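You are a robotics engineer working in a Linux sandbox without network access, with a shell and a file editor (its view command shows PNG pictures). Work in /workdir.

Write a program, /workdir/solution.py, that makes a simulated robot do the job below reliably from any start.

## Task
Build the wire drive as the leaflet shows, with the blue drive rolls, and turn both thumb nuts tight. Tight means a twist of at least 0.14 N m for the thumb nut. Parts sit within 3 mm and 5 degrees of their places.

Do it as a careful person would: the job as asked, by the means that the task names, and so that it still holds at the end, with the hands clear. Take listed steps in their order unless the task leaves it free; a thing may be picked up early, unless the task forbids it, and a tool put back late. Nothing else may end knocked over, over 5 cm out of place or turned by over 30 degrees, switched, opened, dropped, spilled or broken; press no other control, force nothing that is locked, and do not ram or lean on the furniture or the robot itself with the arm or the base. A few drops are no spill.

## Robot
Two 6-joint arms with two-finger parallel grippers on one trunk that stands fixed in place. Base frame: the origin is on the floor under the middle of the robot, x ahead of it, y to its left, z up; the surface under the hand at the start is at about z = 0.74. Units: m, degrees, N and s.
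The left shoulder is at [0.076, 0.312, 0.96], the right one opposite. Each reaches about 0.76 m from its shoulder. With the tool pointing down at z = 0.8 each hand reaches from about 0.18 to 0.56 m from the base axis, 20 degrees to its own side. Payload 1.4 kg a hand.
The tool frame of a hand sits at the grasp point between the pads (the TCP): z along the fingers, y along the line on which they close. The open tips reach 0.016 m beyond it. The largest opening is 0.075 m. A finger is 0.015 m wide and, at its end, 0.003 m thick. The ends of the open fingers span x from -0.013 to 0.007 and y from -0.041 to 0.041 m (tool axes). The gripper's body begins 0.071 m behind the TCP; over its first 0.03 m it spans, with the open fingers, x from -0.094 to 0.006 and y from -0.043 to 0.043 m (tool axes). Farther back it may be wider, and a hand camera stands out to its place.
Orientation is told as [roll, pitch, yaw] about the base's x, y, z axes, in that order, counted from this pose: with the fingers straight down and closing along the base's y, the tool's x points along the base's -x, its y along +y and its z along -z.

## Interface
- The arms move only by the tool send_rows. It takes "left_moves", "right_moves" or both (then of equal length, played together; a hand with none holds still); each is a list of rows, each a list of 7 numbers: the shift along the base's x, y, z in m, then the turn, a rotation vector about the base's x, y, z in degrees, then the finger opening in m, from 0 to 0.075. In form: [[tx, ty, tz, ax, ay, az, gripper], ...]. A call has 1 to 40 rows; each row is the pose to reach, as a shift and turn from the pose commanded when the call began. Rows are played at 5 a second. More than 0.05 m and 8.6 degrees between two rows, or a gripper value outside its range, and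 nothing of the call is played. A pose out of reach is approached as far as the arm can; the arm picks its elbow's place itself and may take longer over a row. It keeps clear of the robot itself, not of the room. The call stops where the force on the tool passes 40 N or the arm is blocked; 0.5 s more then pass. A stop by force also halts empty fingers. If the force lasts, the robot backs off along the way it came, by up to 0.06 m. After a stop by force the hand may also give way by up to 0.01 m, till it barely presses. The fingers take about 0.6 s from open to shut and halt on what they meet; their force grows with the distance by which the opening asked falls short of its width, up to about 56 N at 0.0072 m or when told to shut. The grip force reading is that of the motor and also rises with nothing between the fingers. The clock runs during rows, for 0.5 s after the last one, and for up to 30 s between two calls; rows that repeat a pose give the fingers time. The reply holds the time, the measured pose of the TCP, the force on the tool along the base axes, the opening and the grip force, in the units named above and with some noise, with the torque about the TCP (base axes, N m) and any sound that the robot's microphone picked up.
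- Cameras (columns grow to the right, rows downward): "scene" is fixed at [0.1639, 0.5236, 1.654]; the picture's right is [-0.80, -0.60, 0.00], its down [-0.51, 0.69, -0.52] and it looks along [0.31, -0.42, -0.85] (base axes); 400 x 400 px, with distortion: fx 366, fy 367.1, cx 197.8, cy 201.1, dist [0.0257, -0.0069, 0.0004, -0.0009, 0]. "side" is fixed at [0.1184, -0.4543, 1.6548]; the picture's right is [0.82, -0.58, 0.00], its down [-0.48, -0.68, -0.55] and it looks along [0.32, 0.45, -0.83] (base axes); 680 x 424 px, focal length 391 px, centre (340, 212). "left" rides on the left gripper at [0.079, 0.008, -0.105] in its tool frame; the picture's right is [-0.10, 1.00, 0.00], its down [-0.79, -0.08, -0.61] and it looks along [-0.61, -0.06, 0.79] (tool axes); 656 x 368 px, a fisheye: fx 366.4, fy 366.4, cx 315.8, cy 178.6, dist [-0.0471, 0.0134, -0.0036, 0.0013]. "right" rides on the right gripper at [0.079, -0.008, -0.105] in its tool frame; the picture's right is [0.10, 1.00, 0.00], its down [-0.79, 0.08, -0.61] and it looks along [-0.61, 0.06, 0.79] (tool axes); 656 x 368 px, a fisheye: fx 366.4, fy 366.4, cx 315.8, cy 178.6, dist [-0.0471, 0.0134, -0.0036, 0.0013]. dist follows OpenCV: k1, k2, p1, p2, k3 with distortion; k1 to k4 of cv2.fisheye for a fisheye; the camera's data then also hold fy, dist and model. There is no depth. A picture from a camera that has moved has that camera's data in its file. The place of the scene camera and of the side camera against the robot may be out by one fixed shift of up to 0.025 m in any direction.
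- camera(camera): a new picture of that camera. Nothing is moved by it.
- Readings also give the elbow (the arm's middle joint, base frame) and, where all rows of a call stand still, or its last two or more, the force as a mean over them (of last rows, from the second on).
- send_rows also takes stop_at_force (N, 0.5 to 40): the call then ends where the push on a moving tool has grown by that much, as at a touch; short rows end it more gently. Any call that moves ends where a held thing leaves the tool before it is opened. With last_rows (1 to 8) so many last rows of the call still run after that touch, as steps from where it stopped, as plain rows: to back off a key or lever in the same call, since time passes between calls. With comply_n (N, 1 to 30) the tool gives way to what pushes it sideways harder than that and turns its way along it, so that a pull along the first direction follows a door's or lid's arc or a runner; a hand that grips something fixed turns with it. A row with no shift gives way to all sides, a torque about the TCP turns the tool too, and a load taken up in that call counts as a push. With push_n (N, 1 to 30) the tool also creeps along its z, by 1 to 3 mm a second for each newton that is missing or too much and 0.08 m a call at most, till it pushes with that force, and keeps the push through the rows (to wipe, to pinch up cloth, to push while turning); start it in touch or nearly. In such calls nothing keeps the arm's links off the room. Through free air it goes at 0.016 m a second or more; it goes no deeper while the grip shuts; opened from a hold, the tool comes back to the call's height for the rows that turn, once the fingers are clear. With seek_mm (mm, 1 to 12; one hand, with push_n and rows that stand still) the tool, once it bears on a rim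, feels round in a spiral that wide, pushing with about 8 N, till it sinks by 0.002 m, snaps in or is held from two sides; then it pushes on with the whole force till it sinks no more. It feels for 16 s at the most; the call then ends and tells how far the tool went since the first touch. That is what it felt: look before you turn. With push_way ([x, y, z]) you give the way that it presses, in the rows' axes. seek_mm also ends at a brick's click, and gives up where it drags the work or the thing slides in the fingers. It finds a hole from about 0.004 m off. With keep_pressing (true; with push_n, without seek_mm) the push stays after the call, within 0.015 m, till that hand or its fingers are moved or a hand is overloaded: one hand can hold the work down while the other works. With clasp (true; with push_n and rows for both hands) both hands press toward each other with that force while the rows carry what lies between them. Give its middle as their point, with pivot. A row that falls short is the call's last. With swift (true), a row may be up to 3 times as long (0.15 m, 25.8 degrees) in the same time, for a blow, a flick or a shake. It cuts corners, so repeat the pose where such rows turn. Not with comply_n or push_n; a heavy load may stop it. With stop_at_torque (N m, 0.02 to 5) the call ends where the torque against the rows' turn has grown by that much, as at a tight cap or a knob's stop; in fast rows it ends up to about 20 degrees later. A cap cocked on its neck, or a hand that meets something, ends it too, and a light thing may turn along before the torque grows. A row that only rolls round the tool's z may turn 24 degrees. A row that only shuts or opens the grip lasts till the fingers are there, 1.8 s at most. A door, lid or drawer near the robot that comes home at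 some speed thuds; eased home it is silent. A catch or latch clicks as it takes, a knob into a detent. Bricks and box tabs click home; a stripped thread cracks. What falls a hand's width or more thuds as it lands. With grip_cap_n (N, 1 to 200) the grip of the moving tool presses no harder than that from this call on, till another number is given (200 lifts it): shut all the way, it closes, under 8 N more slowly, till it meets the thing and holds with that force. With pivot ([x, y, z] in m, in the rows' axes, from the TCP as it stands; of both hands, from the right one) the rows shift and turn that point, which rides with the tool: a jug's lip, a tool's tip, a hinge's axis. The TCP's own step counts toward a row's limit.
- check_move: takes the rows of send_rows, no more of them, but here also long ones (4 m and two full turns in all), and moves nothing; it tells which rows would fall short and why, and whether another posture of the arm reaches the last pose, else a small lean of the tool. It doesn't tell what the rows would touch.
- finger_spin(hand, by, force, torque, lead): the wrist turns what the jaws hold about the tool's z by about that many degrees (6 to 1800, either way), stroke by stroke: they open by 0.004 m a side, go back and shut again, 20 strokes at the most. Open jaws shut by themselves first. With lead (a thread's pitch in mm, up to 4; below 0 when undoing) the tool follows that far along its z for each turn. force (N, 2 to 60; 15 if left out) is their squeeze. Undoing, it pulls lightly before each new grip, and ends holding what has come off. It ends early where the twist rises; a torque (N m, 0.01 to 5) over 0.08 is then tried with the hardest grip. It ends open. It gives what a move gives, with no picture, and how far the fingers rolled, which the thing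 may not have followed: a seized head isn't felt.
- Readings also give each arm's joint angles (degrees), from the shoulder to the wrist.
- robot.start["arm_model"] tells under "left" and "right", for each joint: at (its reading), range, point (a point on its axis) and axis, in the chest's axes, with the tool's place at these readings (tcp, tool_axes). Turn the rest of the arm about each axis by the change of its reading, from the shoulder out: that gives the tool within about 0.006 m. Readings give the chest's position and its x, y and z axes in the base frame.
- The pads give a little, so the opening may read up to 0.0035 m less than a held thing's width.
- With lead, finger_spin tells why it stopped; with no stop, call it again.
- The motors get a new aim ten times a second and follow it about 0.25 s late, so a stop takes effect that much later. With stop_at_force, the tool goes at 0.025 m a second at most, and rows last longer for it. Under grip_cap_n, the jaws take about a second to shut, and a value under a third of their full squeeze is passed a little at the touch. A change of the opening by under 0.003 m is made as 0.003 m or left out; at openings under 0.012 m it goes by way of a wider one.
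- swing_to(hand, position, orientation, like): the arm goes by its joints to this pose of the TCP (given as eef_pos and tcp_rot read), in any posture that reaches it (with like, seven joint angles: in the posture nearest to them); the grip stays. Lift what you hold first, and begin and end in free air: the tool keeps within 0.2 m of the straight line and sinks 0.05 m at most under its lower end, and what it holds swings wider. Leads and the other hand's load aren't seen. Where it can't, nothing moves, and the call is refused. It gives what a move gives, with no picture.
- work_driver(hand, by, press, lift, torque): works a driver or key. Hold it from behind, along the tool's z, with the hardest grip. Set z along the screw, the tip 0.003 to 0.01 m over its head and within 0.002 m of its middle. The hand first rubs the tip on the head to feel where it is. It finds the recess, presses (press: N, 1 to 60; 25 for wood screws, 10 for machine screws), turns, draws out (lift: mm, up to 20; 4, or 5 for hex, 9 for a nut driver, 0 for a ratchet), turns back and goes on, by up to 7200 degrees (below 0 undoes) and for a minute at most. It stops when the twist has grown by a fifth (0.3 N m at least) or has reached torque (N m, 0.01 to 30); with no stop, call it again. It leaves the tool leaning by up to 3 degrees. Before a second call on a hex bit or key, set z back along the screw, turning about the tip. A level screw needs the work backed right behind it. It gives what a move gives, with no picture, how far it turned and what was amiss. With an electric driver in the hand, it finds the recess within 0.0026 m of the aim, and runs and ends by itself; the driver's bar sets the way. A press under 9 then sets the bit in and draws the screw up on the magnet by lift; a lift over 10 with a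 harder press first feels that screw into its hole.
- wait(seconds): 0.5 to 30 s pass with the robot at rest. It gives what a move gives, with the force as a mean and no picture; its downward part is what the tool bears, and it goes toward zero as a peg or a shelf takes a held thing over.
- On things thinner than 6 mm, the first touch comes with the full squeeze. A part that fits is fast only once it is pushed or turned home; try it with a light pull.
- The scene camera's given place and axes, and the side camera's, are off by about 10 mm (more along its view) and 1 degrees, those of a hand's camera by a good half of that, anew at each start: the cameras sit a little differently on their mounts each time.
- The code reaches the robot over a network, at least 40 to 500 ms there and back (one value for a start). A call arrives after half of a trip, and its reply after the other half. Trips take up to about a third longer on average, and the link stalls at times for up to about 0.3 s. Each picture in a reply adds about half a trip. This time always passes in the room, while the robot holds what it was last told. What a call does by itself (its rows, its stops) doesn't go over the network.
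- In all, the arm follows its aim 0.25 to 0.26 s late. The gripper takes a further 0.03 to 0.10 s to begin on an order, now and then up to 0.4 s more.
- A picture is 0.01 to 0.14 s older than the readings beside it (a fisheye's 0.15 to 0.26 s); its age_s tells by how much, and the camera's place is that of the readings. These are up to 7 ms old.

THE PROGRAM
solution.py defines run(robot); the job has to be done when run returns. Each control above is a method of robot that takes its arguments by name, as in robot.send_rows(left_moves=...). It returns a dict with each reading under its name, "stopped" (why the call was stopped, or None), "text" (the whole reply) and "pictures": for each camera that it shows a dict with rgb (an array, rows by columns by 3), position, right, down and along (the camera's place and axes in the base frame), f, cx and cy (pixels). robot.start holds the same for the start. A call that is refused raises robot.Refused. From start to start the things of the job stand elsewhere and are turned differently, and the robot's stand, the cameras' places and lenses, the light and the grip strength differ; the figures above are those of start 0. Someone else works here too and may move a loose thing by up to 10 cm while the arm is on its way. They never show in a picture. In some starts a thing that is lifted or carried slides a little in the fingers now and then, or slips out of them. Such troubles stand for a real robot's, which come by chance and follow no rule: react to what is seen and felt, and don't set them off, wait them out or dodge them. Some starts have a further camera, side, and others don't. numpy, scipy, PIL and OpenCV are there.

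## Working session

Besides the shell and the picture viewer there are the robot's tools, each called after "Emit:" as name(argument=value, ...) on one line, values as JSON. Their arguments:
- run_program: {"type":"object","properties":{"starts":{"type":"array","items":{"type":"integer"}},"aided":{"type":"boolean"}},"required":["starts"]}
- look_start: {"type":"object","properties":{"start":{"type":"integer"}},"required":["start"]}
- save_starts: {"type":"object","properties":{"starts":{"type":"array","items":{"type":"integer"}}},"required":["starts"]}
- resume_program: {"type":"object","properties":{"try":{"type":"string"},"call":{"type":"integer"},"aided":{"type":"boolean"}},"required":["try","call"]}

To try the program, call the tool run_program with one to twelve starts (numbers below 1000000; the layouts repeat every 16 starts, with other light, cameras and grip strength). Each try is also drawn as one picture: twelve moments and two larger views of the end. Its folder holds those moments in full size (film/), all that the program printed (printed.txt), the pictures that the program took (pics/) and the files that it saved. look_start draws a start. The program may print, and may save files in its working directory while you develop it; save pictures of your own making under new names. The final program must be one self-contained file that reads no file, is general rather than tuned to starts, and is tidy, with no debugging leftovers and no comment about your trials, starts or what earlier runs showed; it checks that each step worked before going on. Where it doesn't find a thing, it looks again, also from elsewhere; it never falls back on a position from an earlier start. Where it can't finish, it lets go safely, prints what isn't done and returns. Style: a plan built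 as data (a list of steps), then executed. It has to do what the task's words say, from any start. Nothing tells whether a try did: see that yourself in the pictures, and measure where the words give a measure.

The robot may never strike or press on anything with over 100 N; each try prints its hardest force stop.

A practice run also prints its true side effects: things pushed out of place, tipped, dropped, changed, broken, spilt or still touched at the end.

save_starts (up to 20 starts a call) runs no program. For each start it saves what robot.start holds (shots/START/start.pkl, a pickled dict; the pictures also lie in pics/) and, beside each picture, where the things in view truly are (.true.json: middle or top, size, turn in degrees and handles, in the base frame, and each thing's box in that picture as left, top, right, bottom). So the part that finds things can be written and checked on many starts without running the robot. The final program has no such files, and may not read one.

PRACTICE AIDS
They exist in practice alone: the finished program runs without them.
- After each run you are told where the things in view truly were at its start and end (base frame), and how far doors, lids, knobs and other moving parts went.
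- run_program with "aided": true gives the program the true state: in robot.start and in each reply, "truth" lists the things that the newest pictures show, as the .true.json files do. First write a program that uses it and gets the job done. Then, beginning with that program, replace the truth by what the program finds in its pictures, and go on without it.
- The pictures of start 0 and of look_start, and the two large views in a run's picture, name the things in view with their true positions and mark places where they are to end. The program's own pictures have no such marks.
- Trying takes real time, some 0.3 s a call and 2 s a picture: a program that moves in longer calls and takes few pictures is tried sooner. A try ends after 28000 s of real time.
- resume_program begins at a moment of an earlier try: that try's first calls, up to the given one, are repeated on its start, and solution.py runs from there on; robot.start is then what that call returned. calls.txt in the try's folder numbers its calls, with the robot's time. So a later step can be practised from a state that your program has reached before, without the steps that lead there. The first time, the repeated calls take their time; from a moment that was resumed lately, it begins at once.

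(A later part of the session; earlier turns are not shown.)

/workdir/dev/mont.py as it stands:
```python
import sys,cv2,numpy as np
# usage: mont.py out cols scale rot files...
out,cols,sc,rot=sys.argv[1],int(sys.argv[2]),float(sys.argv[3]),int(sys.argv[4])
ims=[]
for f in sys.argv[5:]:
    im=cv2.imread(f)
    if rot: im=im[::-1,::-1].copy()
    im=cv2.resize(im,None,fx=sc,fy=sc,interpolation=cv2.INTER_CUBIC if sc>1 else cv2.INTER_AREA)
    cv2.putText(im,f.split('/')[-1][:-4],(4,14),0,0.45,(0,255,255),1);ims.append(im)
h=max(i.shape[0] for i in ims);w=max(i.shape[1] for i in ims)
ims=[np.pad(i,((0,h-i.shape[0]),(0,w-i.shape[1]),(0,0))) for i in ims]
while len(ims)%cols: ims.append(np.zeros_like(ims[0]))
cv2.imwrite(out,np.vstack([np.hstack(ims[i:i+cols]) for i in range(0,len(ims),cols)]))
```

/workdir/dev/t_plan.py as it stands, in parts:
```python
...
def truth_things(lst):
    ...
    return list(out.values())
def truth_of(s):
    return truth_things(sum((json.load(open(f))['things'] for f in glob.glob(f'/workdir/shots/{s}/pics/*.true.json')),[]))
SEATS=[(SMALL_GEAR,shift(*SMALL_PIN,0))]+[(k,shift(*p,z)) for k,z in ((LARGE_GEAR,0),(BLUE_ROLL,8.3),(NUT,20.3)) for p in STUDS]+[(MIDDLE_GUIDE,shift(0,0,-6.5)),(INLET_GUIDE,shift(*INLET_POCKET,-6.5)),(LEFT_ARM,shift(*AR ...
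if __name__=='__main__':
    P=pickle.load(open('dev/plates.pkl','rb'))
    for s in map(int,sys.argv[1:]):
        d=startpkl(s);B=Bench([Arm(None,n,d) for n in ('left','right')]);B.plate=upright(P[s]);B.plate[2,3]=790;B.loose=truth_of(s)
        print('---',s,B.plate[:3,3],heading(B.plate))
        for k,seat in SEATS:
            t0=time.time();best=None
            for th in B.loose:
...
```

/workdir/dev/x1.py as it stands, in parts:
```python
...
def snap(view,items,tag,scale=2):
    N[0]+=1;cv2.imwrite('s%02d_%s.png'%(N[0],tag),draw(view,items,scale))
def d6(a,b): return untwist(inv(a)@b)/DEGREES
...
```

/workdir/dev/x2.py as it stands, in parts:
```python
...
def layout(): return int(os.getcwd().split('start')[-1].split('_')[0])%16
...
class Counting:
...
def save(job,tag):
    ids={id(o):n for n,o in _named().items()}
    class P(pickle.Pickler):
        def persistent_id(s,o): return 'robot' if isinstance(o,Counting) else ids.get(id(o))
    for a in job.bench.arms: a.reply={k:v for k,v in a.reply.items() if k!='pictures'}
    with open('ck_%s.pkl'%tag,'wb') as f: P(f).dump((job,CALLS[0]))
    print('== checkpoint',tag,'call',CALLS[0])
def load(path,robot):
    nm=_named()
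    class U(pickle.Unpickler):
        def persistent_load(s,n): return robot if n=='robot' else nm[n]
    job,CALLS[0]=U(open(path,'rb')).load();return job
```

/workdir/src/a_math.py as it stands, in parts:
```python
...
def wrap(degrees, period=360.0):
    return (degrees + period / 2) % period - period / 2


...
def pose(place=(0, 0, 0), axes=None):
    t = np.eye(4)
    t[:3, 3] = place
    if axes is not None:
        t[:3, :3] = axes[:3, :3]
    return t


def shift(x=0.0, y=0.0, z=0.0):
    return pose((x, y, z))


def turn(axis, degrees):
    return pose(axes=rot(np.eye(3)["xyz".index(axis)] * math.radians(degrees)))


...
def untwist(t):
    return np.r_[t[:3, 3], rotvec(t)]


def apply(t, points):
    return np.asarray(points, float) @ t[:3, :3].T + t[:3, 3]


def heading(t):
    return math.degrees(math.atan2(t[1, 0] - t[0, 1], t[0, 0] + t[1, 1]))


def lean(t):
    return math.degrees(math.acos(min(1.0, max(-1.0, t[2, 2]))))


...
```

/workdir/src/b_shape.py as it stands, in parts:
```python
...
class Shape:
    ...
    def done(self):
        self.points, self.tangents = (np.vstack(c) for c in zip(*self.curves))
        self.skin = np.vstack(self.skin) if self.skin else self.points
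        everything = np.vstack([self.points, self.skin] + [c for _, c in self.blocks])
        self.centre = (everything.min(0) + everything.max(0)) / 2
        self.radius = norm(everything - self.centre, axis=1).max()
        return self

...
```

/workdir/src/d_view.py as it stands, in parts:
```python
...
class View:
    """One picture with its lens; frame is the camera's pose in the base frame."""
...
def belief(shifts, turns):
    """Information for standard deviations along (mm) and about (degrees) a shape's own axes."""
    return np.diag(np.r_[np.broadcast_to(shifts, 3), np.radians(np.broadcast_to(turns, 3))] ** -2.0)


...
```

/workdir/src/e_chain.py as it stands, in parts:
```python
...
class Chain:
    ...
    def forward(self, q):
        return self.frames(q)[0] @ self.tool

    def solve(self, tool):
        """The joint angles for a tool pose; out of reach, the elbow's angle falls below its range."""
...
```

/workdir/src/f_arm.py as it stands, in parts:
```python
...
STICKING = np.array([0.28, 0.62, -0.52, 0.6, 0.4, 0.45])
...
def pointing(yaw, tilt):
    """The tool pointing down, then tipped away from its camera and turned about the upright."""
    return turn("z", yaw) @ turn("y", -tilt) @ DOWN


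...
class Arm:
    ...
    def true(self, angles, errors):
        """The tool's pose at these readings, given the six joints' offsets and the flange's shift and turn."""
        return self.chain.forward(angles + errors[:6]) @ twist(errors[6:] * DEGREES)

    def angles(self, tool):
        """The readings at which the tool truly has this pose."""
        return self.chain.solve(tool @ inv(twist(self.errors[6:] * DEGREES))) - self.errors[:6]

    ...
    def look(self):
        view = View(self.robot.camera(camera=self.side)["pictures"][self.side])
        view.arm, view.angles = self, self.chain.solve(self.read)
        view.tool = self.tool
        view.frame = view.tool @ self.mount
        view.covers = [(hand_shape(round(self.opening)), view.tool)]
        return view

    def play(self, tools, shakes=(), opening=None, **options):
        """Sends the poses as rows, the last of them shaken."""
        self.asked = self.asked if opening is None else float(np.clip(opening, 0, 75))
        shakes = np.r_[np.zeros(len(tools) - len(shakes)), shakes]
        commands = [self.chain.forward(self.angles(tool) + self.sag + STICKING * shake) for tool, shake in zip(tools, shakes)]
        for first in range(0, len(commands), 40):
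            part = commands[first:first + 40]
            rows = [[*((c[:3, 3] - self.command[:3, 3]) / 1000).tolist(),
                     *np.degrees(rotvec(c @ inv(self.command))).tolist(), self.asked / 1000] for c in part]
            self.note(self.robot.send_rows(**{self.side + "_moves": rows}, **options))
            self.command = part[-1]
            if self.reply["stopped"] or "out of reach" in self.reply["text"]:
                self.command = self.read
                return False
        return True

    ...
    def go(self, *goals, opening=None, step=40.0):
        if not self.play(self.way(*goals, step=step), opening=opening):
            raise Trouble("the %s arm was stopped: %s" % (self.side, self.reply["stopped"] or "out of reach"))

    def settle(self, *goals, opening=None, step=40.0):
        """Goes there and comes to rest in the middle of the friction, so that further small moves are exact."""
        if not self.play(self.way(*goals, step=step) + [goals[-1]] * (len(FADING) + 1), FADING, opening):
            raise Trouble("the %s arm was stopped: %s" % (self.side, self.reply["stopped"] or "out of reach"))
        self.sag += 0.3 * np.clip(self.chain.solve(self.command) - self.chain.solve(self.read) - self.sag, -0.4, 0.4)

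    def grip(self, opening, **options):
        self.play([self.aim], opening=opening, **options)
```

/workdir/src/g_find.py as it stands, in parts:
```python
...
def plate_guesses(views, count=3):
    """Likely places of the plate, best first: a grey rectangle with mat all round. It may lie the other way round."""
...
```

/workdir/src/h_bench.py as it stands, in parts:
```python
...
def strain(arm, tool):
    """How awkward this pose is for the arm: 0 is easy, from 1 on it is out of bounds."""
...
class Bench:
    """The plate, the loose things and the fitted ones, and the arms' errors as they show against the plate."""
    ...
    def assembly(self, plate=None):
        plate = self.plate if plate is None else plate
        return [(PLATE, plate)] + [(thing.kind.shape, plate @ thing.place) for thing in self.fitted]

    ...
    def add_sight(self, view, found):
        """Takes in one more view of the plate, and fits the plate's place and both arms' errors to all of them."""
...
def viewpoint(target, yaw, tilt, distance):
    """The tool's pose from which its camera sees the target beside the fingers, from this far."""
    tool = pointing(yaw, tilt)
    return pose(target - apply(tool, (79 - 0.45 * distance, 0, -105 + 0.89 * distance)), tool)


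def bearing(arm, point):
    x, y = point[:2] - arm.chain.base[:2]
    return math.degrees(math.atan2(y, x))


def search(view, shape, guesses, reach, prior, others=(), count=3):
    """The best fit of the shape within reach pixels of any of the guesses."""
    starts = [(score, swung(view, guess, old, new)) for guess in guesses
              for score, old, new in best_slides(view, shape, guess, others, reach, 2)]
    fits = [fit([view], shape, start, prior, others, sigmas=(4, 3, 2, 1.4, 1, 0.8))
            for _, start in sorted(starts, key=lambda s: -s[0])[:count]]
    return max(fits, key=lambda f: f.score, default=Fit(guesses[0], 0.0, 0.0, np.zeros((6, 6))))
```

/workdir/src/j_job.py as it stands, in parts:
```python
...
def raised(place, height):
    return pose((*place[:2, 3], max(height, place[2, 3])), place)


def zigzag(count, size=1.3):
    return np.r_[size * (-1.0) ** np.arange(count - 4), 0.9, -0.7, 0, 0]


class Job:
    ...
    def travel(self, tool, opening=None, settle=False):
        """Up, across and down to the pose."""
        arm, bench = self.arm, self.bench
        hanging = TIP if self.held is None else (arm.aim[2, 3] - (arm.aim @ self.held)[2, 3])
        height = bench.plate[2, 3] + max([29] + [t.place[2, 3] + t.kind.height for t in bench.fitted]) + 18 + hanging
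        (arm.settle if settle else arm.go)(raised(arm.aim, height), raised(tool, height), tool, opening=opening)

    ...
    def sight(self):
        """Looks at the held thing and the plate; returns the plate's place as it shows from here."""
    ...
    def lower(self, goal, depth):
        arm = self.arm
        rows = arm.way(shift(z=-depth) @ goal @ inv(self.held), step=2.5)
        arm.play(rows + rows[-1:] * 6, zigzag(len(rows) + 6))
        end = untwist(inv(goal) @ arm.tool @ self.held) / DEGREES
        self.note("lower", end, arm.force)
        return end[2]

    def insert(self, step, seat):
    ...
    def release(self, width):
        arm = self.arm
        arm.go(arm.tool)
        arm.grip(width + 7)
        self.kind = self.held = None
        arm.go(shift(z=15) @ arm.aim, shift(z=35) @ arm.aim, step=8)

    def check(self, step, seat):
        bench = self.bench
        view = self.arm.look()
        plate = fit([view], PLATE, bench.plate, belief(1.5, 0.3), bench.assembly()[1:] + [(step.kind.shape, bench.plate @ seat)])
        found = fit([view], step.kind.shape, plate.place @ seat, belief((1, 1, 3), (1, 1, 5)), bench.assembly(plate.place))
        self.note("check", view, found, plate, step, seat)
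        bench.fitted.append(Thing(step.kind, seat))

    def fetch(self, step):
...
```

View /workdir/v/a.png

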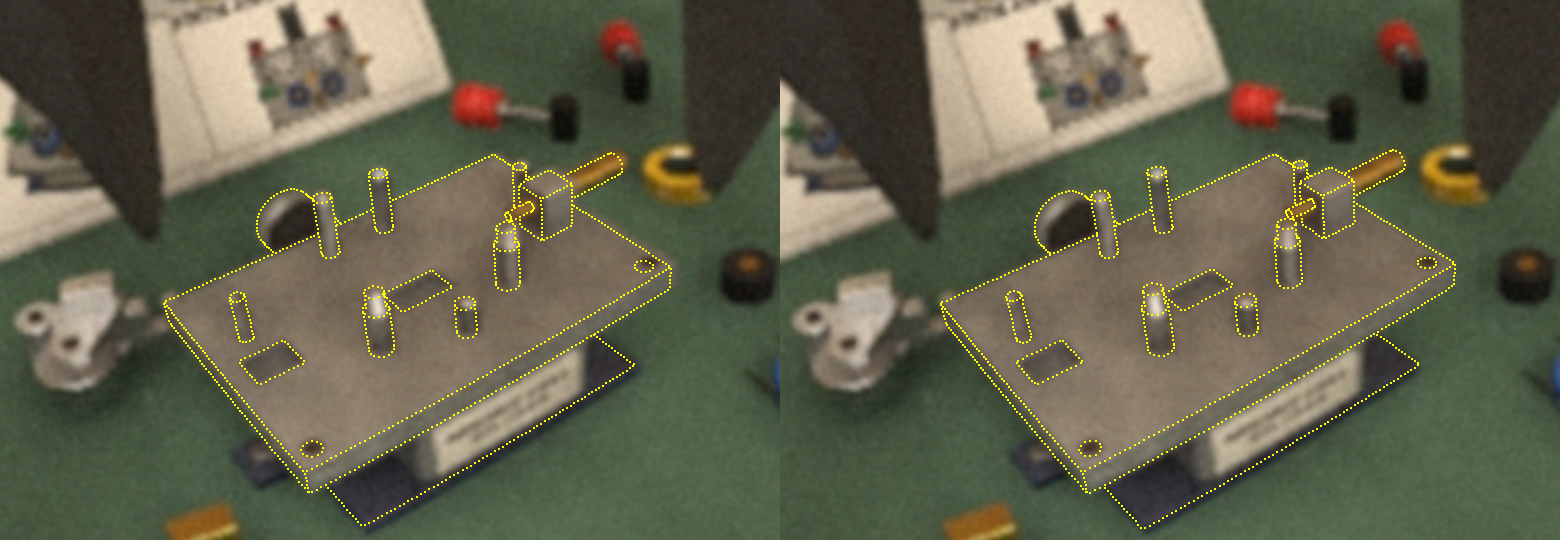

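```bash
cd /workdir; cat >> src/h_bench.py <<'E'


def nearer(view, place, share):
    eye = view.frame[:3, 3]
    return pose(eye + share * (place[:3, 3] - eye), place)
E
cat >> dev/x2.py <<'E'
def calibrate_all(robot):
    arms=[Arm(robot,n,robot.start) for n in ('left','right')];B=Bench(arms)
    for guess in plate_guesses([View(robot.start['pictures']['scene'])]):
        arm=min(arms,key=lambda a:norm(guess[:2,3]-a.chain.base[:2]));yaw=bearing(arm,guess[:3,3]);r=norm(guess[:2,3]-arm.chain.base[:2])
        tilt=np.clip(math.degrees(math.atan2(r-200,290))-27,0,35)
        arm.go(pose(apply(pose(arm.chain.base,turn('z',yaw)),(280,0,990)),pointing(yaw,tilt)))
        v=arm.look();f=search(v,PLATE,[nearer(v,guess,k)@turn('z',a+b) for a in (0,180) for b in (-8,0,8) for k in (0.9,1,1.1)],70,belief(30,6),count=6)
        f=fit([v],PLATE,f.place,belief(30,6))
        print('first',f.score,f.place[:3,3],heading(f.place),lean(f.place))
        if f.score>0.3: break
    B.add_sight(v,f)
    for arm in sorted(arms,key=lambda a:a is not arm):
        c=B.plate[:3,3];y=bearing(arm,c)
        cands=[viewpoint(c,y+dy,tilt,dist) for dy in range(-75,76,15) for tilt in (0,10,20,30,38) for dist in (230,260,300)]
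        cands=[T for T in cands if strain(arm,T)<0.85 and T[2,3]>865];done=[]
        if not cands: continue
        for i in range(5):
            T=max(cands,key=lambda T:min(norm((arm.angles(T)-q)*(2,2,1,1,1,0.5)) for q in done)) if done else min(cands,key=lambda T:strain(arm,T)+abs(arm.angles(T)[5])/100-T[2,3]/200)
            done.append(arm.angles(T))
            arm.go(T);v=arm.look();f=search(v,PLATE,[B.plate],60,belief(10,3));print(arm.side,round(f.score,2),d6(B.plate,f.place),done[-1].round())
            if f.score>0.3: B.add_sight(v,f)
        print(arm.errors,B.plate[:3,3],heading(B.plate));arm.go(raised(arm.aim,900),arm.home)
    print('res',np.array([untwist(seen@inv(arm.true(ang,arm.errors))@B.plate)/DEGREES for arm,ang,seen,w in B.sights]).std(0))
    return B
E
cat > solution.py <<'E'
import sys; sys.path.insert(0,'/workdir/dev')
from x2 import *
@logged
def run(robot):
    robot=Counting(robot)
    B=calibrate_all(robot);B.loose=truth_of(layout());J=Job(B);save(J,'c')
    for i,st in enumerate(PLAN[:5]):
        seat,width=J.fetch(st);J.insert(st,seat);J.release(width);J.check(st,seat);save(J,i)
E
```

```text
(no output)
```

Emit:
run_program(starts=[1,0,4])

```text
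start 1: the program ran to its end; ended at 275 s after 113 calls; force stops 0; side effects: wd spare0 was pushed out of place; picture: runs/018_start1/film.png
truly, at the start (base frame, m): small gear middle [0.353, 0.11, 0.749], turned -75.0 degrees; large gear middle [0.493, 0.162, 0.75], turned -62.0 degrees; drive roll middle [0.557, -0.055, 0.746], turned -105.0 degrees; left-hand pressure arm middle [0.543, 0.388, 0.761], turned -70.0 degrees; tensioner middle [0.622, -0.127, 0.752], turned -85.0 degrees; large gear middle [0.333, 0.271, 0.75], turned -79.0 degrees; drive roll middle [0.531, -0.315, 0.746], turned -105.0 degrees; right-hand pressure arm middle [0.599, 0.252, 0.761], turned -116.0 degrees; tensioner middle [0.644, -0.227, 0.752], turned -98.0 degrees; middle wire guide middle [0.529, 0.22, 0.757], turned -75.0 degrees; inlet guide middle [0.49, 0.236, 0.757], turned -96.0 degrees; thumb nut middle [0.465, -0.158, 0.747], turned -84.0 degrees; thumb nut middle [0.458, -0.293, 0.747], turned -90.0 degrees; drive roll middle [0.463, -0.215, 0.746], turned -90.0 degrees
truly, at the end (base frame, m): small gear middle [0.47, 0.05, 0.799], turned -89.0 degrees; large gear middle [0.483, 0.019, 0.8], turned -166.0 degrees; drive roll middle [0.557, -0.055, 0.746], turned -105.0 degrees; left-hand pressure arm middle [0.543, 0.388, 0.761], turned -70.0 degrees; tensioner middle [0.622, -0.127, 0.752], turned -85.0 degrees; large gear middle [0.482, 0.081, 0.8], turned -119.0 degrees; drive roll middle [0.483, 0.081, 0.804], turned -59.0 degrees; right-hand pressure arm middle [0.599, 0.252, 0.761], turned -116.0 degrees; tensioner middle [0.644, -0.227, 0.752], turned -98.0 degrees; middle wire guide middle [0.529, 0.22, 0.757], turned -75.0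 degrees; inlet guide middle [0.49, 0.236, 0.757], turned -96.0 degrees; thumb nut middle [0.465, -0.158, 0.747], turned -84.0 degrees; thumb nut middle [0.458, -0.293, 0.747], turned -90.0 degrees; drive roll middle [0.483, 0.02, 0.804], turned -29.0 degrees; drive roll middle [0.538, -0.14, 0.746], turned -90.0 degrees; leaflet middle [0.784, 0.14, 0.873], turned -98.0 degrees

start 0: the program ran to its end; ended at 12 s after 7 calls; force stops 0; side effects: none; picture: runs/018_start0/film.png
truly, at the start (base frame, m): small gear middle [0.492, 0.259, 0.749], turned -71.0 degrees; large gear middle [0.382, 0.245, 0.75], turned -94.0 degrees; drive roll middle [0.382, -0.064, 0.746], turned -88.0 degrees; left-hand pressure arm middle [0.602, 0.403, 0.761], turned -100.0 degrees; tensioner middle [0.645, -0.115, 0.752], turned -62.0 degrees; large gear middle [0.388, 0.327, 0.75], turned -85.0 degrees; drive roll middle [0.545, -0.284, 0.746], turned -97.0 degrees; right-hand pressure arm middle [0.599, 0.164, 0.761], turned -109.0 degrees; tensioner middle [0.648, -0.207, 0.752], turned -124.0 degrees; middle wire guide middle [0.459, 0.176, 0.757], turned -99.0 degrees; inlet guide middle [0.442, 0.282, 0.757], turned -114.0 degrees; thumb nut middle [0.452, -0.096, 0.747], turned -64.0 degrees; thumb nut middle [0.408, -0.29, 0.747], turned -110.0 degrees; drive roll middle [0.463, -0.215, 0.746], turned -90.0 degrees
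truly, at the end (base frame, m): small gear middle [0.492, 0.259, 0.749], turned -71.0 degrees; large gear middle [0.382, 0.245, 0.75], turned -94.0 degrees; drive roll middle [0.382, -0.064, 0.746], turned -88.0 degrees; left-hand pressure arm middle [0.602, 0.403, 0.761], turned -100.0 degrees; tensioner middle [0.645, -0.115, 0.752], turned -62.0 degrees; large gear middle [0.388, 0.327, 0.75], turned -85.0 degrees; drive roll middle [0.545, -0.284, 0.746], turned -97.0 degrees; right-hand pressure arm middle [0.599, 0.164, 0.761], turned -109.0 degrees; tensioner middle [0.648, -0.207, 0.752], turned -124.0 degrees; middle wire guide middle [0.459, 0.176, 0.757], turned -99.0 degrees; inlet guide middle [0.442, 0.282, 0.757], turned -114.0 degrees; thumb nut middle [0.452, -0.096, 0.747], turned -64.0 degrees; thumb nut middle [0.408, -0.29, 0.747], turned -110.0 degrees; drive roll middle [0.538, -0.14, 0.746], turned -90.0 degrees; leaflet middle [0.819, 0.09, 0.873], turned -92.0 degrees; drive roll middle [0.463, -0.215, 0.746], turned -90.0 degrees

start 4: the program ran to its end; ended at 253 s after 119 calls; force stops 0; side effects: wd spare0 was pushed out of place; picture: runs/018_start4/film.png
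truly, at the start (base frame, m): small gear middle [0.43, 0.12, 0.749], turned -106.0 degrees; large gear middle [0.34, 0.058, 0.75], turned -62.0 degrees; drive roll middle [0.408, -0.238, 0.746], turned -77.0 degrees; left-hand pressure arm middle [0.551, 0.321, 0.761], turned -61.0 degrees; tensioner middle [0.638, -0.255, 0.752], turned -97.0 degrees; large gear middle [0.427, 0.256, 0.75], turned -71.0 degrees; drive roll middle [0.544, -0.402, 0.746], turned -79.0 degrees; right-hand pressure arm middle [0.587, 0.131, 0.761], turned -94.0 degrees; tensioner middle [0.756, -0.253, 0.752], turned -84.0 degrees; middle wire guide middle [0.461, 0.067, 0.757], turned -123.0 degrees; inlet guide middle [0.525, 0.202, 0.757], turned -97.0 degrees; thumb nut middle [0.626, -0.35, 0.747], turned -116.0 degrees; thumb nut middle [0.357, -0.331, 0.747], turned -120.0 degrees; drive roll middle [0.463, -0.315, 0.746], turned -90.0 degrees
truly, at the end (base frame, m): small gear middle [0.47, -0.05, 0.799], turned -119.0 degrees; large gear middle [0.483, -0.019, 0.8], turned -89.0 degrees; drive roll middle [0.483, -0.08, 0.804], turned -13.0 degrees; left-hand pressure arm middle [0.551, 0.321, 0.761], turned -61.0 degrees; tensioner middle [0.638, -0.255, 0.752], turned -97.0 degrees; large gear middle [0.483, -0.081, 0.8], turned -103.0 degrees; drive roll middle [0.544, -0.402, 0.746], turned -79.0 degrees; right-hand pressure arm middle [0.587, 0.131, 0.761], turned -94.0 degrees; tensioner middle [0.756, -0.253, 0.752], turned -84.0 degrees; middle wire guide middle [0.461, 0.067, 0.757], turned -123.0 degrees; inlet guide middle [0.525, 0.202, 0.757], turned -97.0 degrees; thumb nut middle [0.626, -0.35, 0.747], turned -116.0 degrees; thumb nut middle [0.357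, -0.331, 0.747], turned -120.0 degrees; drive roll middle [0.483, -0.018, 0.804], turned -59.0 degrees; drive roll middle [0.538, -0.24, 0.746], turned -90.0 degrees; leaflet middle [0.814, 0.013, 0.873], turned -77.0 degrees
```

```bash
cd /workdir; cat runs/018_start0/out.txt | cut -c1-300 | tail -22; cat runs/018_start1/out.txt | cut -c1-200;  grep -v "spot\|at grasp" runs/018_start4/out.txt | cut -c1-200
```

```text
first 0.417191920569949 [496.84  43.66 782.62] -89.75417477216156 2.4624990630786066
left 0.42 [-0.1   2.66  1.54  0.28 -0.22  0.25] [28. 20. 94. 46. 88.  1.]
left 0.48 [-0.55 -4.5  -1.5  -0.99  0.39 -0.48] [  8.  58.  46.  80.  50. -97.]
   !! 7 send_rows None ['left hand out of reach, approached as far as the arm can: row 4 (row 4: joint 4 at its end (1 is at the shoulder); short by 0.003 m and 3.0 degrees)', "left joints allow a turn about the tool's z of: [40.0, 0.0]"]
Traceback (most recent call last):
  File "/workdir/dev/x1.py", line 59, in run
    try: f(robot)
         ~^^^^^^^
  File "solution.py", line 6, in run
    B=calibrate_all(robot);B.loose=truth_of(layout());J=Job(B);save(J,'c')
  File "/workdir/dev/x2.py", line 59, in calibrate_all
    arm.go(T);v=arm.look();f=search(v,PLATE,[B.plate],60,belief(10,3));print(arm.side,round(f.score,2),d6(B.plate,f.place),done[-1].round())
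    ~~~~~~^^^
  File "/workdir/src/f_arm.py", line 115, in go
    raise Trouble("the %s arm was stopped: %s" % (self.side, self.reply["stopped"] or "out of reach"))
lib.Trouble: the left arm was stopped: out of reach
first 0.5427153594186106 [501.59  40.09 794.8 ] -89.01535198170532 2.7662123901441644
left 0.6 [ 0.63 -0.53 -2.84 -0.07 -0.13 -0.04] [29. 35. 67. 67. 88.  1.]
left 0.61 [ 0.92  2.29  0.02 -0.14 -0.37  0.09] [ 29.   2. 131.   7.  88.   1.]
left 0.56 [ 2.74 -0.2   3.56  0.29  0.01 -0.33] [ 49.  58.  47.  78. 125.  98.]
left 0.55 [ 0.22  1.21  1.61  0.33 -0.3  -0.1 ] [  8.  59.  45.  80.  51. -96.]
left 0.59 [ 1.78 -0.15  0.69  0.06 -0.48 -0.08] [ 51.  24. 100.  38. 122.  64.]
[-0.   -0.1   1.04  0.24  2.01 -1.15 -1.01 -0.81 -0.98 -0.32 -0.17  0.1 ] [500.51  56.68 786.89] -89.23244667675961
right 0.63 [ 4.76 -1.83  0.   -1.28  0.56 -0.82] [39. 34. 74. 52. 90. -0.]
right 0.66 [ 2.22  1.14 -2.31 -0.06 -0.14 -0.13] [ 21.  58.  36.  79.  60. -75.]
right 0.63 [0.79 1.5  5.67 0.16 0.31 0.14] [ 56.  58.  37.  78. 118.  76.]
right 0.59 [-1.91  4.61  1.38 -0.08  0.39 -0.08] [ 38.  14. 118.  11.  89.   1.]
right 0.63 [-1.12  0.4  -1.17  0.15  0.42 -0.03] [ 18.  37.  81.  45.  56. -59.]
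[ 0.83  0.08  0.85 -1.29  0.41 -0.77 -1.77 -0.26 -1.28  0.42  0.   -0.01] [500.64  56.87 786.59] -89.07600823731464
res [0.53 0.86 1.05 0.22 0.25 0.12]
== checkpoint c call 24
[24 0s] plan small gear left 0.02 8 18
[26 66s] spot small gear 30 0.54 [-6.03 -4.96 -4.75 -1.64  2.67 15.45]
[28 70s] spot small gear 0 0.55 [ 0.16  1.29  0.16  0.02 -0.07 -0.14]
[28 70s] at grasp [-0.49 -1.39 -0.89]
[29 73s] closed 16.30 18
[31 75s] sight held 0.48 [ 0.56  0.22 -0.46  0.29 -0.39 -0.4 ] plate 0.64 [ 0.36  0.12 -1.12  0.16  0.02 -0.05]
[33 78s] sight held 0.51 [ 0.33  0.23 -0.34  0.26 -0.29  0.17] plate 0.63 [ 0.27 -0.07 -1.    0.19  0.1   0.02]
[35 88s] feel 0 14.50 [-2.09  0.38 19.72] [ 1.43  0.11 13.07] [-0.1 -0.9 -0.1]
[37 89s] sight held 0.52 [ 0.3   0.09 -0.19  0.29 -0.28  0.  ] plate 0.63 [ 0.17 -1.12 -1.39  0.08  0.1  -0.1 ]
[39 99s] feel 0 14.50 [-2.7   0.03 19.38] [ 1.91 -0.62  7.24] [-1.9  1.1 -0.6]
[40 102s] lower [ 1.67  0.74 -0.83  0.28 -0.37  0.19] [0.5 0.1 1.1]
[44 107s] CHECK small gear 0.52 [-0.16  0.28 -0.33  0.25 -0.65  0.76] plate 0.61
== checkpoint 0 call 44
[44 107s] plan left large gear left 0.16 16 21.30
[46 112s] spot large gear 30 0.57 [-8.49 -7.68 -2.14 -2.07  2.36  9.81]
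[48 117s] spot large gear 0 0.62 [ 0.91 -0.14 -0.68 -0.03 -0.03 -0.18]
[48 117s] at grasp [-0.43  1.25 -1.24]
[49 120s] closed 21.10 21.30
[51 123s] sight held 0.54 [ 0.42  0.53 -0.64  0.41 -0.34 -0.23] plate 0.61 [ 2.28 -2.   -1.    0.06  0.05 -0.36]
[53 125s] sight held 0.53 [ 0.24  0.3  -0.25  0.31 -0.15  0.22] plate 0.63 [ 2.44 -1.79 -1.22  0.08  0.03 -0.31]
[55 135s] feel 0 28.10 [-3.9  -0.47 32.59] [-0.52  1.3  18.62] [-1.8  0.6 -1.2]
[56 139s] lower [-1.23 -0.29  0.7   0.16  0.14  0.22] [0.2 0.2 4. ]
[60 144s] CHECK left large gear 0.41 [-0.36 -0.07  0.61  0.04 -0.    0.14] plate 0.63
== checkpoint 1 call 60
[60 144s] plan right large gear left 2.04 8 21.30
[62 152s] spot large gear 30 0.53 [-6.41 -1.93  1.17 -0.17  1.66 10.29]
[64 156s] spot large gear 0 0.54 [ 0.21 -0.98 -0.62 -0.01 -0.01 -0.69]
[64 156s] at grasp [-1.46 -1.68 -1.11]
[65 158s] closed 20.70 21.30
[67 163s] sight held 0.35 [-2.56  2.08 -2.45  0.2  -0.02  2.25] plate 0.67 [ 3.89  1.22 -1.31 -0.16  0.31 -0.28]
[69 166s] sight held 0.48 [-0.89  0.78 -1.19  0.23  0.52  0.55] plate 0.35 [ 1.82  2.56  0.91 -0.06  0.14 -0.2 ]
[71 175s] feel 0 28.10 [-2.94 -0.56 23.48] [-0.54 -0.82 20.37] [-2.1  1.4 -1.8]
[72 180s] lower [ 2.21 -2.05 -0.17 -0.2  -0.28 -0.14] [-2.2  1.1 -0.9]
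[76 184s] CHECK right large gear 0.38 [ 0.01 -0.32  0.83  0.01  0.06 -0.08] plate 0.65
== checkpoint 2 call 76
[76 184s] plan left blue roll right 1.45 24 40
[79 196s] spot blue drive roll 30 0.74 [-6.1   0.69 -6.39 -0.82  0.57  1.11]
[81 201s] spot blue drive roll 0 0.71 [ 1.01  1.13  0.27  0.14 -0.14 -0.  ]
[81 201s] at grasp [ 0.82  1.1  -2.05]
[83 206s] spot blue drive roll 0 0.71 [-0.26  0.01 -0.04  0.16 -0.12 -0.  ]
[83 206s] at grasp [-1.71  0.39 -0.52]
[85 210s] spot blue drive roll 0 0.71 [ 0.35  0.07 -0.34  0.17 -0.11 -0.  ]
[85 210s] at grasp [-0.19 -0.18 -0.25]
[86 213s] closed 37.70 40
[88 217s] sight held 0.64 [-0.14 -0.74 -0.44  1.55  0.35 -0.  ] plate 0.63 [-1.69  0.49  0.83  0.01  0.34  0.2 ]
[90 219s] sight held 0.66 [-0.09  0.53 -0.35  0.34  0.03 -0.  ] plate 0.63 [-1.78  0.43  0.35 -0.09  0.26  0.14]
[92 229s] feel 0 11.70 [-3.26  0.59 15.38] [0.25 1.   3.84] [-2.6 -2.1 -1.3]
[93 232s] lower [-0.43  1.08 -0.04  0.47  0.16 -0.02] [1.2 1.9 3.1]
[97 237s] CHECK left blue roll 0.75 [-0.07  0.72 -0.57  0.13 -0.25  0.  ] plate 0.67
== checkpoint 3 call 97
[97 237s] plan right blue roll right 1.51 24 40
[99 243s] spot blue drive roll 30 0.74 [-4.3  -0.02 -5.32 -1.05  0.34  0.88]
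[101 248s] spot blue drive roll 0 0.71 [-0.95  0.97 -0.34  0.06 -0.14 -0.  ]
[101 248s] at grasp [ 0.4  -0.61 -1.09]
[102 251s] closed 37.70 40
[104 255s] sight held 0.57 [-0.31 -0.04  0.22  0.18 -0.24 -0.  ] plate 0.61 [-3.34 -1.43  0.06  0.14  0.45  0.34]
[106 257s] sight held 0.57 [ 0.    0.06 -0.06 -0.02 -0.2  -0.  ] plate 0.60 [-3.42 -1.62  0.35  0.11  0.48  0.35]
[108 267s] feel 0 11.70 [-2.71 -0.88 15.7 ] [-0.02 -1.17  3.18] [ 1.   1.1 -0.5]
[109 270s] lower [ 1.83  0.37 -0.5   0.35 -0.39 -0.35] [2.5 0.6 2.4]
[113 274s] CHECK right blue roll 0.62 [ 0.13  0.68 -0.03  0.19 -0.19  0.  ] plate 0.59
== checkpoint 4 call 113
first 0.5750995881846243 [498.04 -48.49 783.09] -89.53054878461829 1.1169073465433088
right 0.62 [-1.56  1.69  0.4   0.17  0.35  0.36] [29. 21. 93. 47. 90.  0.]
right 0.65 [ 3.58 -0.72 -1.28  0.05  0.58 -0.2 ] [ 21.  57.  43.  79.  70. -82.]
right 0.6 [ 2.22 -2.03  1.7   0.33 -0.1  -0.01] [ 38.  59.  40.  80. 109.  83.]
right 0.63 [ 0.81  1.93  0.5   0.27  0.28 -0.08] [  7.  25.  98.  41.  55. -63.]
right 0.66 [ 0.37 -0.34  1.78  0.21  0.09 -0.02] [ 52.  25.  98.  41. 124.  62.]
[ 0.    0.13  0.68 -1.78  0.57  0.3  -1.15 -0.32 -1.5   0.14  0.17  0.03] [508.38 -49.63 786.  ] -89.96792140428832
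left 0.57 [ 9.66 -5.78  7.61 -0.03 -2.73  1.01] [38. 34. 74. 52. 90. -0.]
left 0.56 [-2.43  1.08 -0.83 -0.26  0.28  0.11] [ 21.  59.  35.  78.  59. -74.]
left 0.6 [-1.23  0.42  3.93  0.36 -0.09  0.07] [ 56.  59.  35.  78. 117.  77.]
left 0.56 [-0.31  2.48  1.26 -0.08 -0.35  0.22] [ 38.  14. 117.   9.  88.   1.]
left 0.63 [-0.39 -0.85  0.14 -0.04 -0.12  0.05] [ 58.  36.  82.  41. 122.  60.]
[-0.48  0.41  0.27  1.    1.33 -1.44 -0.69 -0.15  0.32 -0.36 -0.02  0.07] [504.17 -42.28 786.25] -89.0314795908374
res [0.73 0.62 0.81 0.11 0.19 0.13]
== checkpoint c call 24
[24 0s] plan small gear left 0.13 16 18
[29 64s] closed 16.40 18
[31 67s] sight held 0.48 [ 0.5   0.38 -0.32  0.52 -0.23 -0.46] plate 0.56 [ 2.32 -0.96 -0.97  0.06 -0.09 -0.12]
[33 68s] sight held 0.50 [ 0.21  0.33 -0.25  0.38 -0.18 -0.14] plate 0.59 [ 2.26 -1.14 -1.69  0.03  0.03 -0.04]
[35 77s] feel 0 14.50 [-3.32 -0.23 15.31] [0.86 0.26 8.45] [-1.4  1.5 -0.1]
[36 80s] lower [ 0.11  1.21 -0.15  0.39 -0.19  0.15] [ 0.1 -0.4  2.3]
[40 84s] CHECK small gear 0.49 [ 0.26  0.28 -0.32  0.35 -0.41  0.85] plate 0.60
== checkpoint 0 call 40
[40 84s] plan left large gear right 0.08 16 21.30
[48 105s] closed 21.10 21.30
[50 108s] sight held 0.60 [ 0.01  0.05 -0.45 -0.2  -0.24  5.58] plate 0.67 [ 0.8   1.68 -0.05  0.09  0.16 -0.17]
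[52 109s] sight held 0.58 [-0.06  0.05 -0.06 -0.07  0.11  0.31] plate 0.63 [ 1.26  1.8  -0.38  0.08  0.2  -0.2 ]
[54 118s] feel 0 28.10 [-4.52  0.13 33.29] [-1.67  1.04 19.52] [ 0.  -0.1 -1.2]
[55 122s] lower [ 0.14 -1.8   1.19 -0.09  0.24 -0.02] [-0.7  0.8  1.3]
[59 126s] CHECK left large gear 0.51 [ 0.48 -0.51  0.92 -0.   -0.03 -0.01] plate 0.63
== checkpoint 1 call 59
[59 126s] plan right large gear left 0.41 24 21.30
[65 139s] closed 21.10 21.30
[67 143s] sight held 0.52 [ 0.13  0.4  -0.17  0.48  0.2  -0.05] plate 0.58 [ 2.91 -0.35  0.2   0.11 -0.15 -0.06]
[69 144s] sight held 0.51 [ 0.17  0.16 -0.1   0.25 -0.12 -0.  ] plate 0.61 [ 3.35 -0.76  0.17  0.07 -0.17 -0.04]
[71 153s] feel 0 28.10 [-3.48 -0.09 29.63] [-1.03  0.19 19.74] [ 0.7 -0.5 -0.7]
[72 157s] lower [-2.39 -0.4   0.15  0.03  0.14  0.08] [-1.5  0.9  1.1]
[76 161s] CHECK right large gear 0.36 [-0.28 -0.37  0.84  0.12  0.11 -0.13] plate 0.57
== checkpoint 2 call 76
[76 161s] plan left blue roll right 0.98 16 40
[84 181s] closed 38.90 40
[86 184s] sight held 0.69 [-0.23 -0.08 -0.27  0.34  0.15 -0.  ] plate 0.66 [-0.11  1.13 -0.74  0.06  0.1   0.06]
[88 186s] sight held 0.69 [-0.01  0.1  -0.06  0.09 -0.   -0.  ] plate 0.66 [ 1.19  1.64 -0.23  0.05  0.17 -0.06]
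[90 195s] feel 0 11.70 [-3.53 -0.42 17.04] [ 2.72 -0.35 11.02] [-1.3 -1.2  2.4]
[92 196s] sight held 0.70 [ 0.03  0.05 -0.07 -0.02 -0.05 -0.  ] plate 0.65 [-0.75  0.6   0.4   0.13  0.26  0.14]
[94 206s] feel 0 11.70 [-1.82 -0.28 15.54] [ 1.11 -0.17  4.14] [-0.8 -1.  -0.9]
[95 208s] lower [ 0.2   1.15 -1.64  0.51 -0.09 -0.24] [-0.8 -0.1 -0.6]
[99 212s] CHECK left blue roll 0.72 [-0.63  0.86 -0.71  0.26 -0.21 -0.  ] plate 0.65
== checkpoint 3 call 99
[99 212s] plan right blue roll right 1.06 8 40
[108 232s] closed 38.90 40
[110 235s] sight held 0.65 [-0.13  0.46 -0.07  0.4  -0.12 -0.  ] plate 0.63 [-1.84 -0.47 -1.1  -0.02  0.31  0.27]
[112 237s] sight held 0.65 [-0.05  0.12 -0.12  0.19 -0.   -0.  ] plate 0.63 [-1.53 -0.72 -1.09 -0.04  0.28  0.33]
[114 246s] feel 0 11.70 [-2.64 -0.15 18.27] [0.71 0.05 4.24] [-1.5 -0.9 -0.7]
[115 249s] lower [ 0.98  0.07 -0.75  0.33 -0.22  0.1 ] [0.6 0.5 2.2]
[119 252s] CHECK right blue roll 0.67 [-0.27  0.78 -0.37 -0.29 -0.01 -0.  ] plate 0.61
== checkpoint 4 call 119
```

```bash
cd /workdir; python3 - <<'E'
p='src/f_arm.py';s=open(p).read()
s=s.replace("""        commands = [self.chain.forward(self.angles(tool) + self.sag + STICKING * shake) for tool, shake in zip(tools, shakes)]
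""","""        low, high = (self.chain.range + (2, -2)).T
        commands = [self.chain.forward(np.clip(self.angles(tool) + self.sag + STICKING * shake, low + (0, 0, 8, 0, 0, 0), high))
                    for tool, shake in zip(tools, shakes)]
""")
open(p,'w').write(s)
p='dev/t_plan.py';s=open(p).read()
s=s.replace("def truth_of(s):\n    return truth_things(","def truth_of(s):\n    L=truth_of0(s);R=[t for t in L if t.kind is BLUE_ROLL]\n    for a in R:\n        for b in R:\n            if a is not b and abs(norm(a.place[:3,3]-b.place[:3,3])-106.07)<1.5 and abs(heading(a.place)-heading(b.place))<0.1: a.kind=YELLOW_ROLL\n    for a in R:\n        if a.kind is BLUE_ROLL and abs(wrap(heading(a.place),45))<0.01: a.kind=YELLOW_ROLL\n    return L\ndef truth_of0(s):\n    return truth_things(")
open(p,'w').write(s)
E
cat > solution.py <<'E'
import sys; sys.path.insert(0,'/workdir/dev')
from x2 import *
@logged
def run(robot):
    robot=Counting(robot)
    J=load('/workdir/runs/018_start4/ck_4.pkl',robot);B=J.bench;st=PLAN[5]
    seat,width=J.fetch(st);arm=J.arm
    J.travel(shift(z=24)@B.plate@seat@inv(J.held));plate=J.sight()
    arm.go(shift(z=16)@plate@seat@inv(J.held),step=6);plate=J.sight()
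    save(J,'n')
    G=plate@seat
    arm.settle(shift(z=13)@G@inv(J.held),step=6)
    J.lower(shift(z=8)@G,5);J.sight()
    def rep(t): print(t,d6(G,arm.tool@J.held),'lag',arm.chain.solve(arm.command)-arm.chain.solve(arm.read),arm.force,arm.reply[arm.side+'_moment'],arm.opening)
    print(arm.angles(arm.tool),lean(arm.tool))
    def rng(): 
        ok=[a for a in range(-180,180,5) if strain(arm,G@turn('z',a)@inv(J.held))<0.9];return ok
    ok=rng();print(ok);hi,lo=min(max(ok),70),max(min(ok),-70)
    a=0;z=8
    for k in range(6):
        n=math.ceil((a-lo)/7);arm.play([shift(z=z-4)@G@turn('z',x)@inv(J.held) for x in np.linspace(a,lo,n+1)[1:]],1.0*(-1.0)**np.arange(n));rep('turned')
        z=d6(G,arm.tool@J.held)[2]
        arm.play([shift(z=z)@G@turn('z',lo)@inv(J.held)]*4,zigzag(4));arm.grip(width+8);
        n=math.ceil((hi-lo)/7);arm.play([shift(z=z)@G@turn('z',x)@inv(J.held) for x in np.r_[np.linspace(lo,hi,n+1)[1:],[hi]*4]],zigzag(n+4));rep('back');a=hi
        v=arm.look();f=fit([v],NUT.shape,shift(z=z)@G,belief((1,1,3),(1,1,5)),B.assembly(plate));p=fit([v],PLATE,plate,belief(1.5,0.3),B.assembly()[1:]+[(NUT.shape,f.place)]);print('nut',f.score,d6(p.place@seat,f.place));snap(v,[(NUT.shape,f.place)],'nut')
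        arm.grip(0,grip_cap_n=20);rep('shut')
    save(J,'m')
E
```

```text
(no output)
```

Emit:
resume_program(try="018_start4", call=119)

```text
start 4: the program ran to its end; ended at 371 s after 50 calls; force stops 0; side effects: wd spare0 was pushed out of place; picture: runs/019_start4/film.png
truly, at the start (base frame, m): small gear middle [0.43, 0.12, 0.749], turned -106.0 degrees; large gear middle [0.34, 0.058, 0.75], turned -62.0 degrees; drive roll middle [0.408, -0.238, 0.746], turned -77.0 degrees; left-hand pressure arm middle [0.551, 0.321, 0.761], turned -61.0 degrees; tensioner middle [0.638, -0.255, 0.752], turned -97.0 degrees; large gear middle [0.427, 0.256, 0.75], turned -71.0 degrees; drive roll middle [0.544, -0.402, 0.746], turned -79.0 degrees; right-hand pressure arm middle [0.587, 0.131, 0.761], turned -94.0 degrees; tensioner middle [0.756, -0.253, 0.752], turned -84.0 degrees; middle wire guide middle [0.461, 0.067, 0.757], turned -123.0 degrees; inlet guide middle [0.525, 0.202, 0.757], turned -97.0 degrees; thumb nut middle [0.626, -0.35, 0.747], turned -116.0 degrees; thumb nut middle [0.357, -0.331, 0.747], turned -120.0 degrees; drive roll middle [0.463, -0.315, 0.746], turned -90.0 degrees
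truly, at the end (base frame, m): small gear middle [0.47, -0.05, 0.799], turned -119.0 degrees; large gear middle [0.483, -0.019, 0.8], turned -89.0 degrees; drive roll middle [0.483, -0.08, 0.804], turned -13.0 degrees; left-hand pressure arm middle [0.551, 0.321, 0.761], turned -61.0 degrees; tensioner middle [0.638, -0.255, 0.752], turned -97.0 degrees; large gear middle [0.483, -0.081, 0.8], turned -103.0 degrees; drive roll middle [0.544, -0.402, 0.746], turned -79.0 degrees; right-hand pressure arm middle [0.587, 0.131, 0.761], turned -94.0 degrees; tensioner middle [0.756, -0.253, 0.752], turned -84.0 degrees; middle wire guide middle [0.461, 0.067, 0.757], turned -123.0 degrees; inlet guide middle [0.525, 0.202, 0.757], turned -97.0 degrees; thumb nut middle [0.626, -0.35, 0.747], turned -116.0 degrees; thumb nut middle [0.483, -0.019, 0.825], turned 65.0 degrees; drive roll middle [0.483, -0.018, 0.804], turned -59.0 degrees; drive roll middle [0.538, -0.24, 0.746], turned -90.0 degrees; leaflet middle [0.814, 0.013, 0.873], turned -77.0 degrees
```

```bash
cd /workdir; cat runs/019_start4/out.txt | cut -c1-250; cat runs/019_start4/printed.txt | tail; ls runs/019_start4/*.png; python3 dev/mont.py v/a.png 3 0.4 0 runs/019_start4/s0[3-9]*.png runs/019_start4/s1[01]*.png
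```

```text
[119 252s] plan left thumb nut right 1.04 16 26
[121 258s] spot thumb nut 30 0.49 [-3.81  1.07 -3.24 -0.47  0.49  0.6 ]
[123 262s] spot thumb nut 0 0.46 [-0.64 -0.11 -0.26 -0.11 -0.05 -0.  ]
[123 262s] at grasp [-1.82  0.1  -1.38]
[125 267s] spot thumb nut 0 0.43 [ 0.15 -0.   -0.18 -0.07 -0.06 -0.  ]
[125 267s] at grasp [ 1.11 -0.6   0.38]
[126 268s] closed 24.80 26
[128 271s] sight held 0.42 [-0.15  0.16  0.2  -0.57 -0.35 -0.  ] plate 0.63 [-0.46  0.95 -0.21  0.1   0.18  0.21]
[130 273s] sight held 0.41 [ 0.04 -0.06  0.02 -0.15 -0.17  0.  ] plate 0.66 [-0.69  0.78  0.07  0.07  0.25  0.18]
== checkpoint n call 130
[132 280s] lower [ 0.64  0.39  0.58  0.21  0.08 -0.11] [0.6 0.2 1.5]
[133 280s] sight held 0.40 [ 0.51 -0.89 -0.07 -0.32 -0.18  0.  ] plate 0.65 [-0.08  0.94 -0.25  0.05  0.25  0.11]
[33.24 52.66 59.77 51.15 90.13  2.82] 162.76493797716532
[-90, -85, -80, -75, -70, -65, -60, -55, -50, -45, -40, -35, -30, -25, -20, -15, -10, -5, 0, 5, 10, 15, 20, 25, 30, 35, 40, 45, 50, 55, 60, 65, 70, 75, 80, 85, 90, 95]
turned [  2.15  -0.52   8.43  -0.44   0.15 -69.01] lag [ 0.01  0.25 -0.65 -0.16  0.09  0.83] [-1.4  0.1 -1.6] [-0.37, 0.09, 0.01] 24.7
back [-0.96  2.45 13.19  0.74 -0.07 69.91] lag [-0.    0.27  0.04  0.19 -0.09 -0.11] [-0.6 -1.2  0.7] [-0.01, -0.04, -0.01] 34.7
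nut 0.45345381944447544 [ 1.36  0.34  9.11  0.16 -0.19  0.21]
shut [-0.55 -0.33 14.04  0.15  0.1  69.89] lag [-0.07  0.32  0.15 -0.5   0.01 -0.21] [-1.4 -0.1  0.1] [-0.03, 0.03, -0.04] 24.5
turned [  2.16   0.09  13.04  -0.24   0.03 -68.84] lag [-0.03  0.08  0.62 -1.25 -0.12  0.99] [-3.  -3.1 -0.2] [0.0, -0.08, 0.06] 24.5
back [-0.87  1.62 18.68  0.65 -0.26 69.9 ] lag [-0.11  0.45 -0.09  0.09 -0.29 -0.2 ] [-0.9 -0.1 -0.2] [-0.03, -0.02, -0.03] 34.6
nut 0.16670477473237535 [ 0.66  0.19 15.26  0.45 -1.22  0.09]
shut [-0.45 -0.43 19.14  0.15 -0.13 69.96] lag [-0.15  0.38  0.15 -0.56 -0.21 -0.2 ] [-2.1 -1.1 -0.2] [0.0, 0.02, 0.01] 0.0
turned [  0.99   1.07  16.83  -0.42   0.46 -69.33] lag [ 0.04 -0.06  0.71 -1.01  0.15  0.52] [-3.  -3.3 -1.2] [0.01, 0.03, 0.05] 0.0
back [-0.66  0.45 22.69  0.7  -0.16 69.7 ] lag [-0.13  1.01 -1.12  0.66 -0.22 -0.43] [ 0.8 -0.3 -0.3] [-0.03, 0.05, -0.01] 34.0
nut 0.13639669360232168 [ 0.99  0.25 17.47  0.34  0.37  0.18]
shut [-0.7  -0.39 20.25  0.29 -0.08 69.83] lag [-0.15  0.55 -0.8   0.38 -0.16 -0.34] [-0.4 -0.4 -0.6] [-0.04, 0.01, -0.02] 0.0
turned [ -2.26   2.75  22.92  -0.2    1.77 -69.05] lag [-0.06  1.02 -0.88  0.76  0.43  0.67] [-2.5 -1.8  0.3] [0.0, 0.02, 0.02] 0.0
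back [-0.68  2.42 31.34  1.2  -0.28 69.65] lag [-0.04  1.22 -0.96  0.76 -0.3  -0.39] [-0.4  0.   0.2] [-0.02, 0.0, -0.04] 34.0
nut 0.15505490775693845 [ 1.05  0.09 23.14  0.17 -0.06  0.08]
shut [-0.1   1.72 27.79  0.7  -0.16 69.81] lag [ 0.01  0.66 -0.7   0.52 -0.2  -0.18] [-1.3  0.  -0.2] [-0.02, -0.01, -0.01] 0.0
turned [ -1.65   1.84  27.5   -0.22   1.47 -69.24] lag [-0.09  0.89 -0.97  0.64  0.33  0.45] [0.4 1.  1.2] [-0.05, 0.03, 0.03] 0.0
back [-0.6   1.84 35.53  1.06 -0.33 69.68] lag [-0.09  1.19 -0.98  0.68 -0.36 -0.4 ] [-0.7  0.1 -0.2] [-0.03, -0.03, -0.03] 34.0
nut 0.06310368026934819 [-0.13 -0.57 27.65  0.18 -0.3   0.15]
shut [-0.6   1.94 35.43  1.06 -0.33 69.78] lag [-0.07  1.16 -0.96  0.67 -0.35 -0.28] [-0.3 -0.8  0.4] [-0.01, -0.04, 0.03] 0.0
turned [ -1.97   2.12  31.9   -0.13   1.36 -69.07] lag [-0.15  0.6  -0.45  0.39  0.22  0.59] [-1.  -0.7  0.4] [0.01, 0.02, 0.02] 0.0
back [-0.33  1.7  38.8   0.79 -0.2  69.77] lag [-0.03  0.73 -0.34  0.21 -0.24 -0.25] [ 0.5 -0.3  0.4] [-0.01, 0.0, -0.01] 34.0
nut 0.07485312939240023 [ 0.41 -0.65 32.37  0.17  0.09  0.2 ]
shut [-0.48  0.12 36.26  0.29 -0.08 69.83] lag [-0.09  0.38 -0.26  0.   -0.16 -0.28] [-0.8 -0.3  0.3] [-0.02, 0.01, -0.03] 0.0
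== checkpoint m call 169
runs/019_start4/film.png
runs/019_start4/s01_spot.png
runs/019_start4/s02_spot.png
runs/019_start4/s03_spot.png
runs/019_start4/s04_sight.png
runs/019_start4/s05_sight.png
runs/019_start4/s06_sight.png
runs/019_start4/s07_nut.png
runs/019_start4/s08_nut.png
runs/019_start4/s09_nut.png
runs/019_start4/s10_nut.png
runs/019_start4/s11_nut.png
runs/019_start4/s12_nut.png
```

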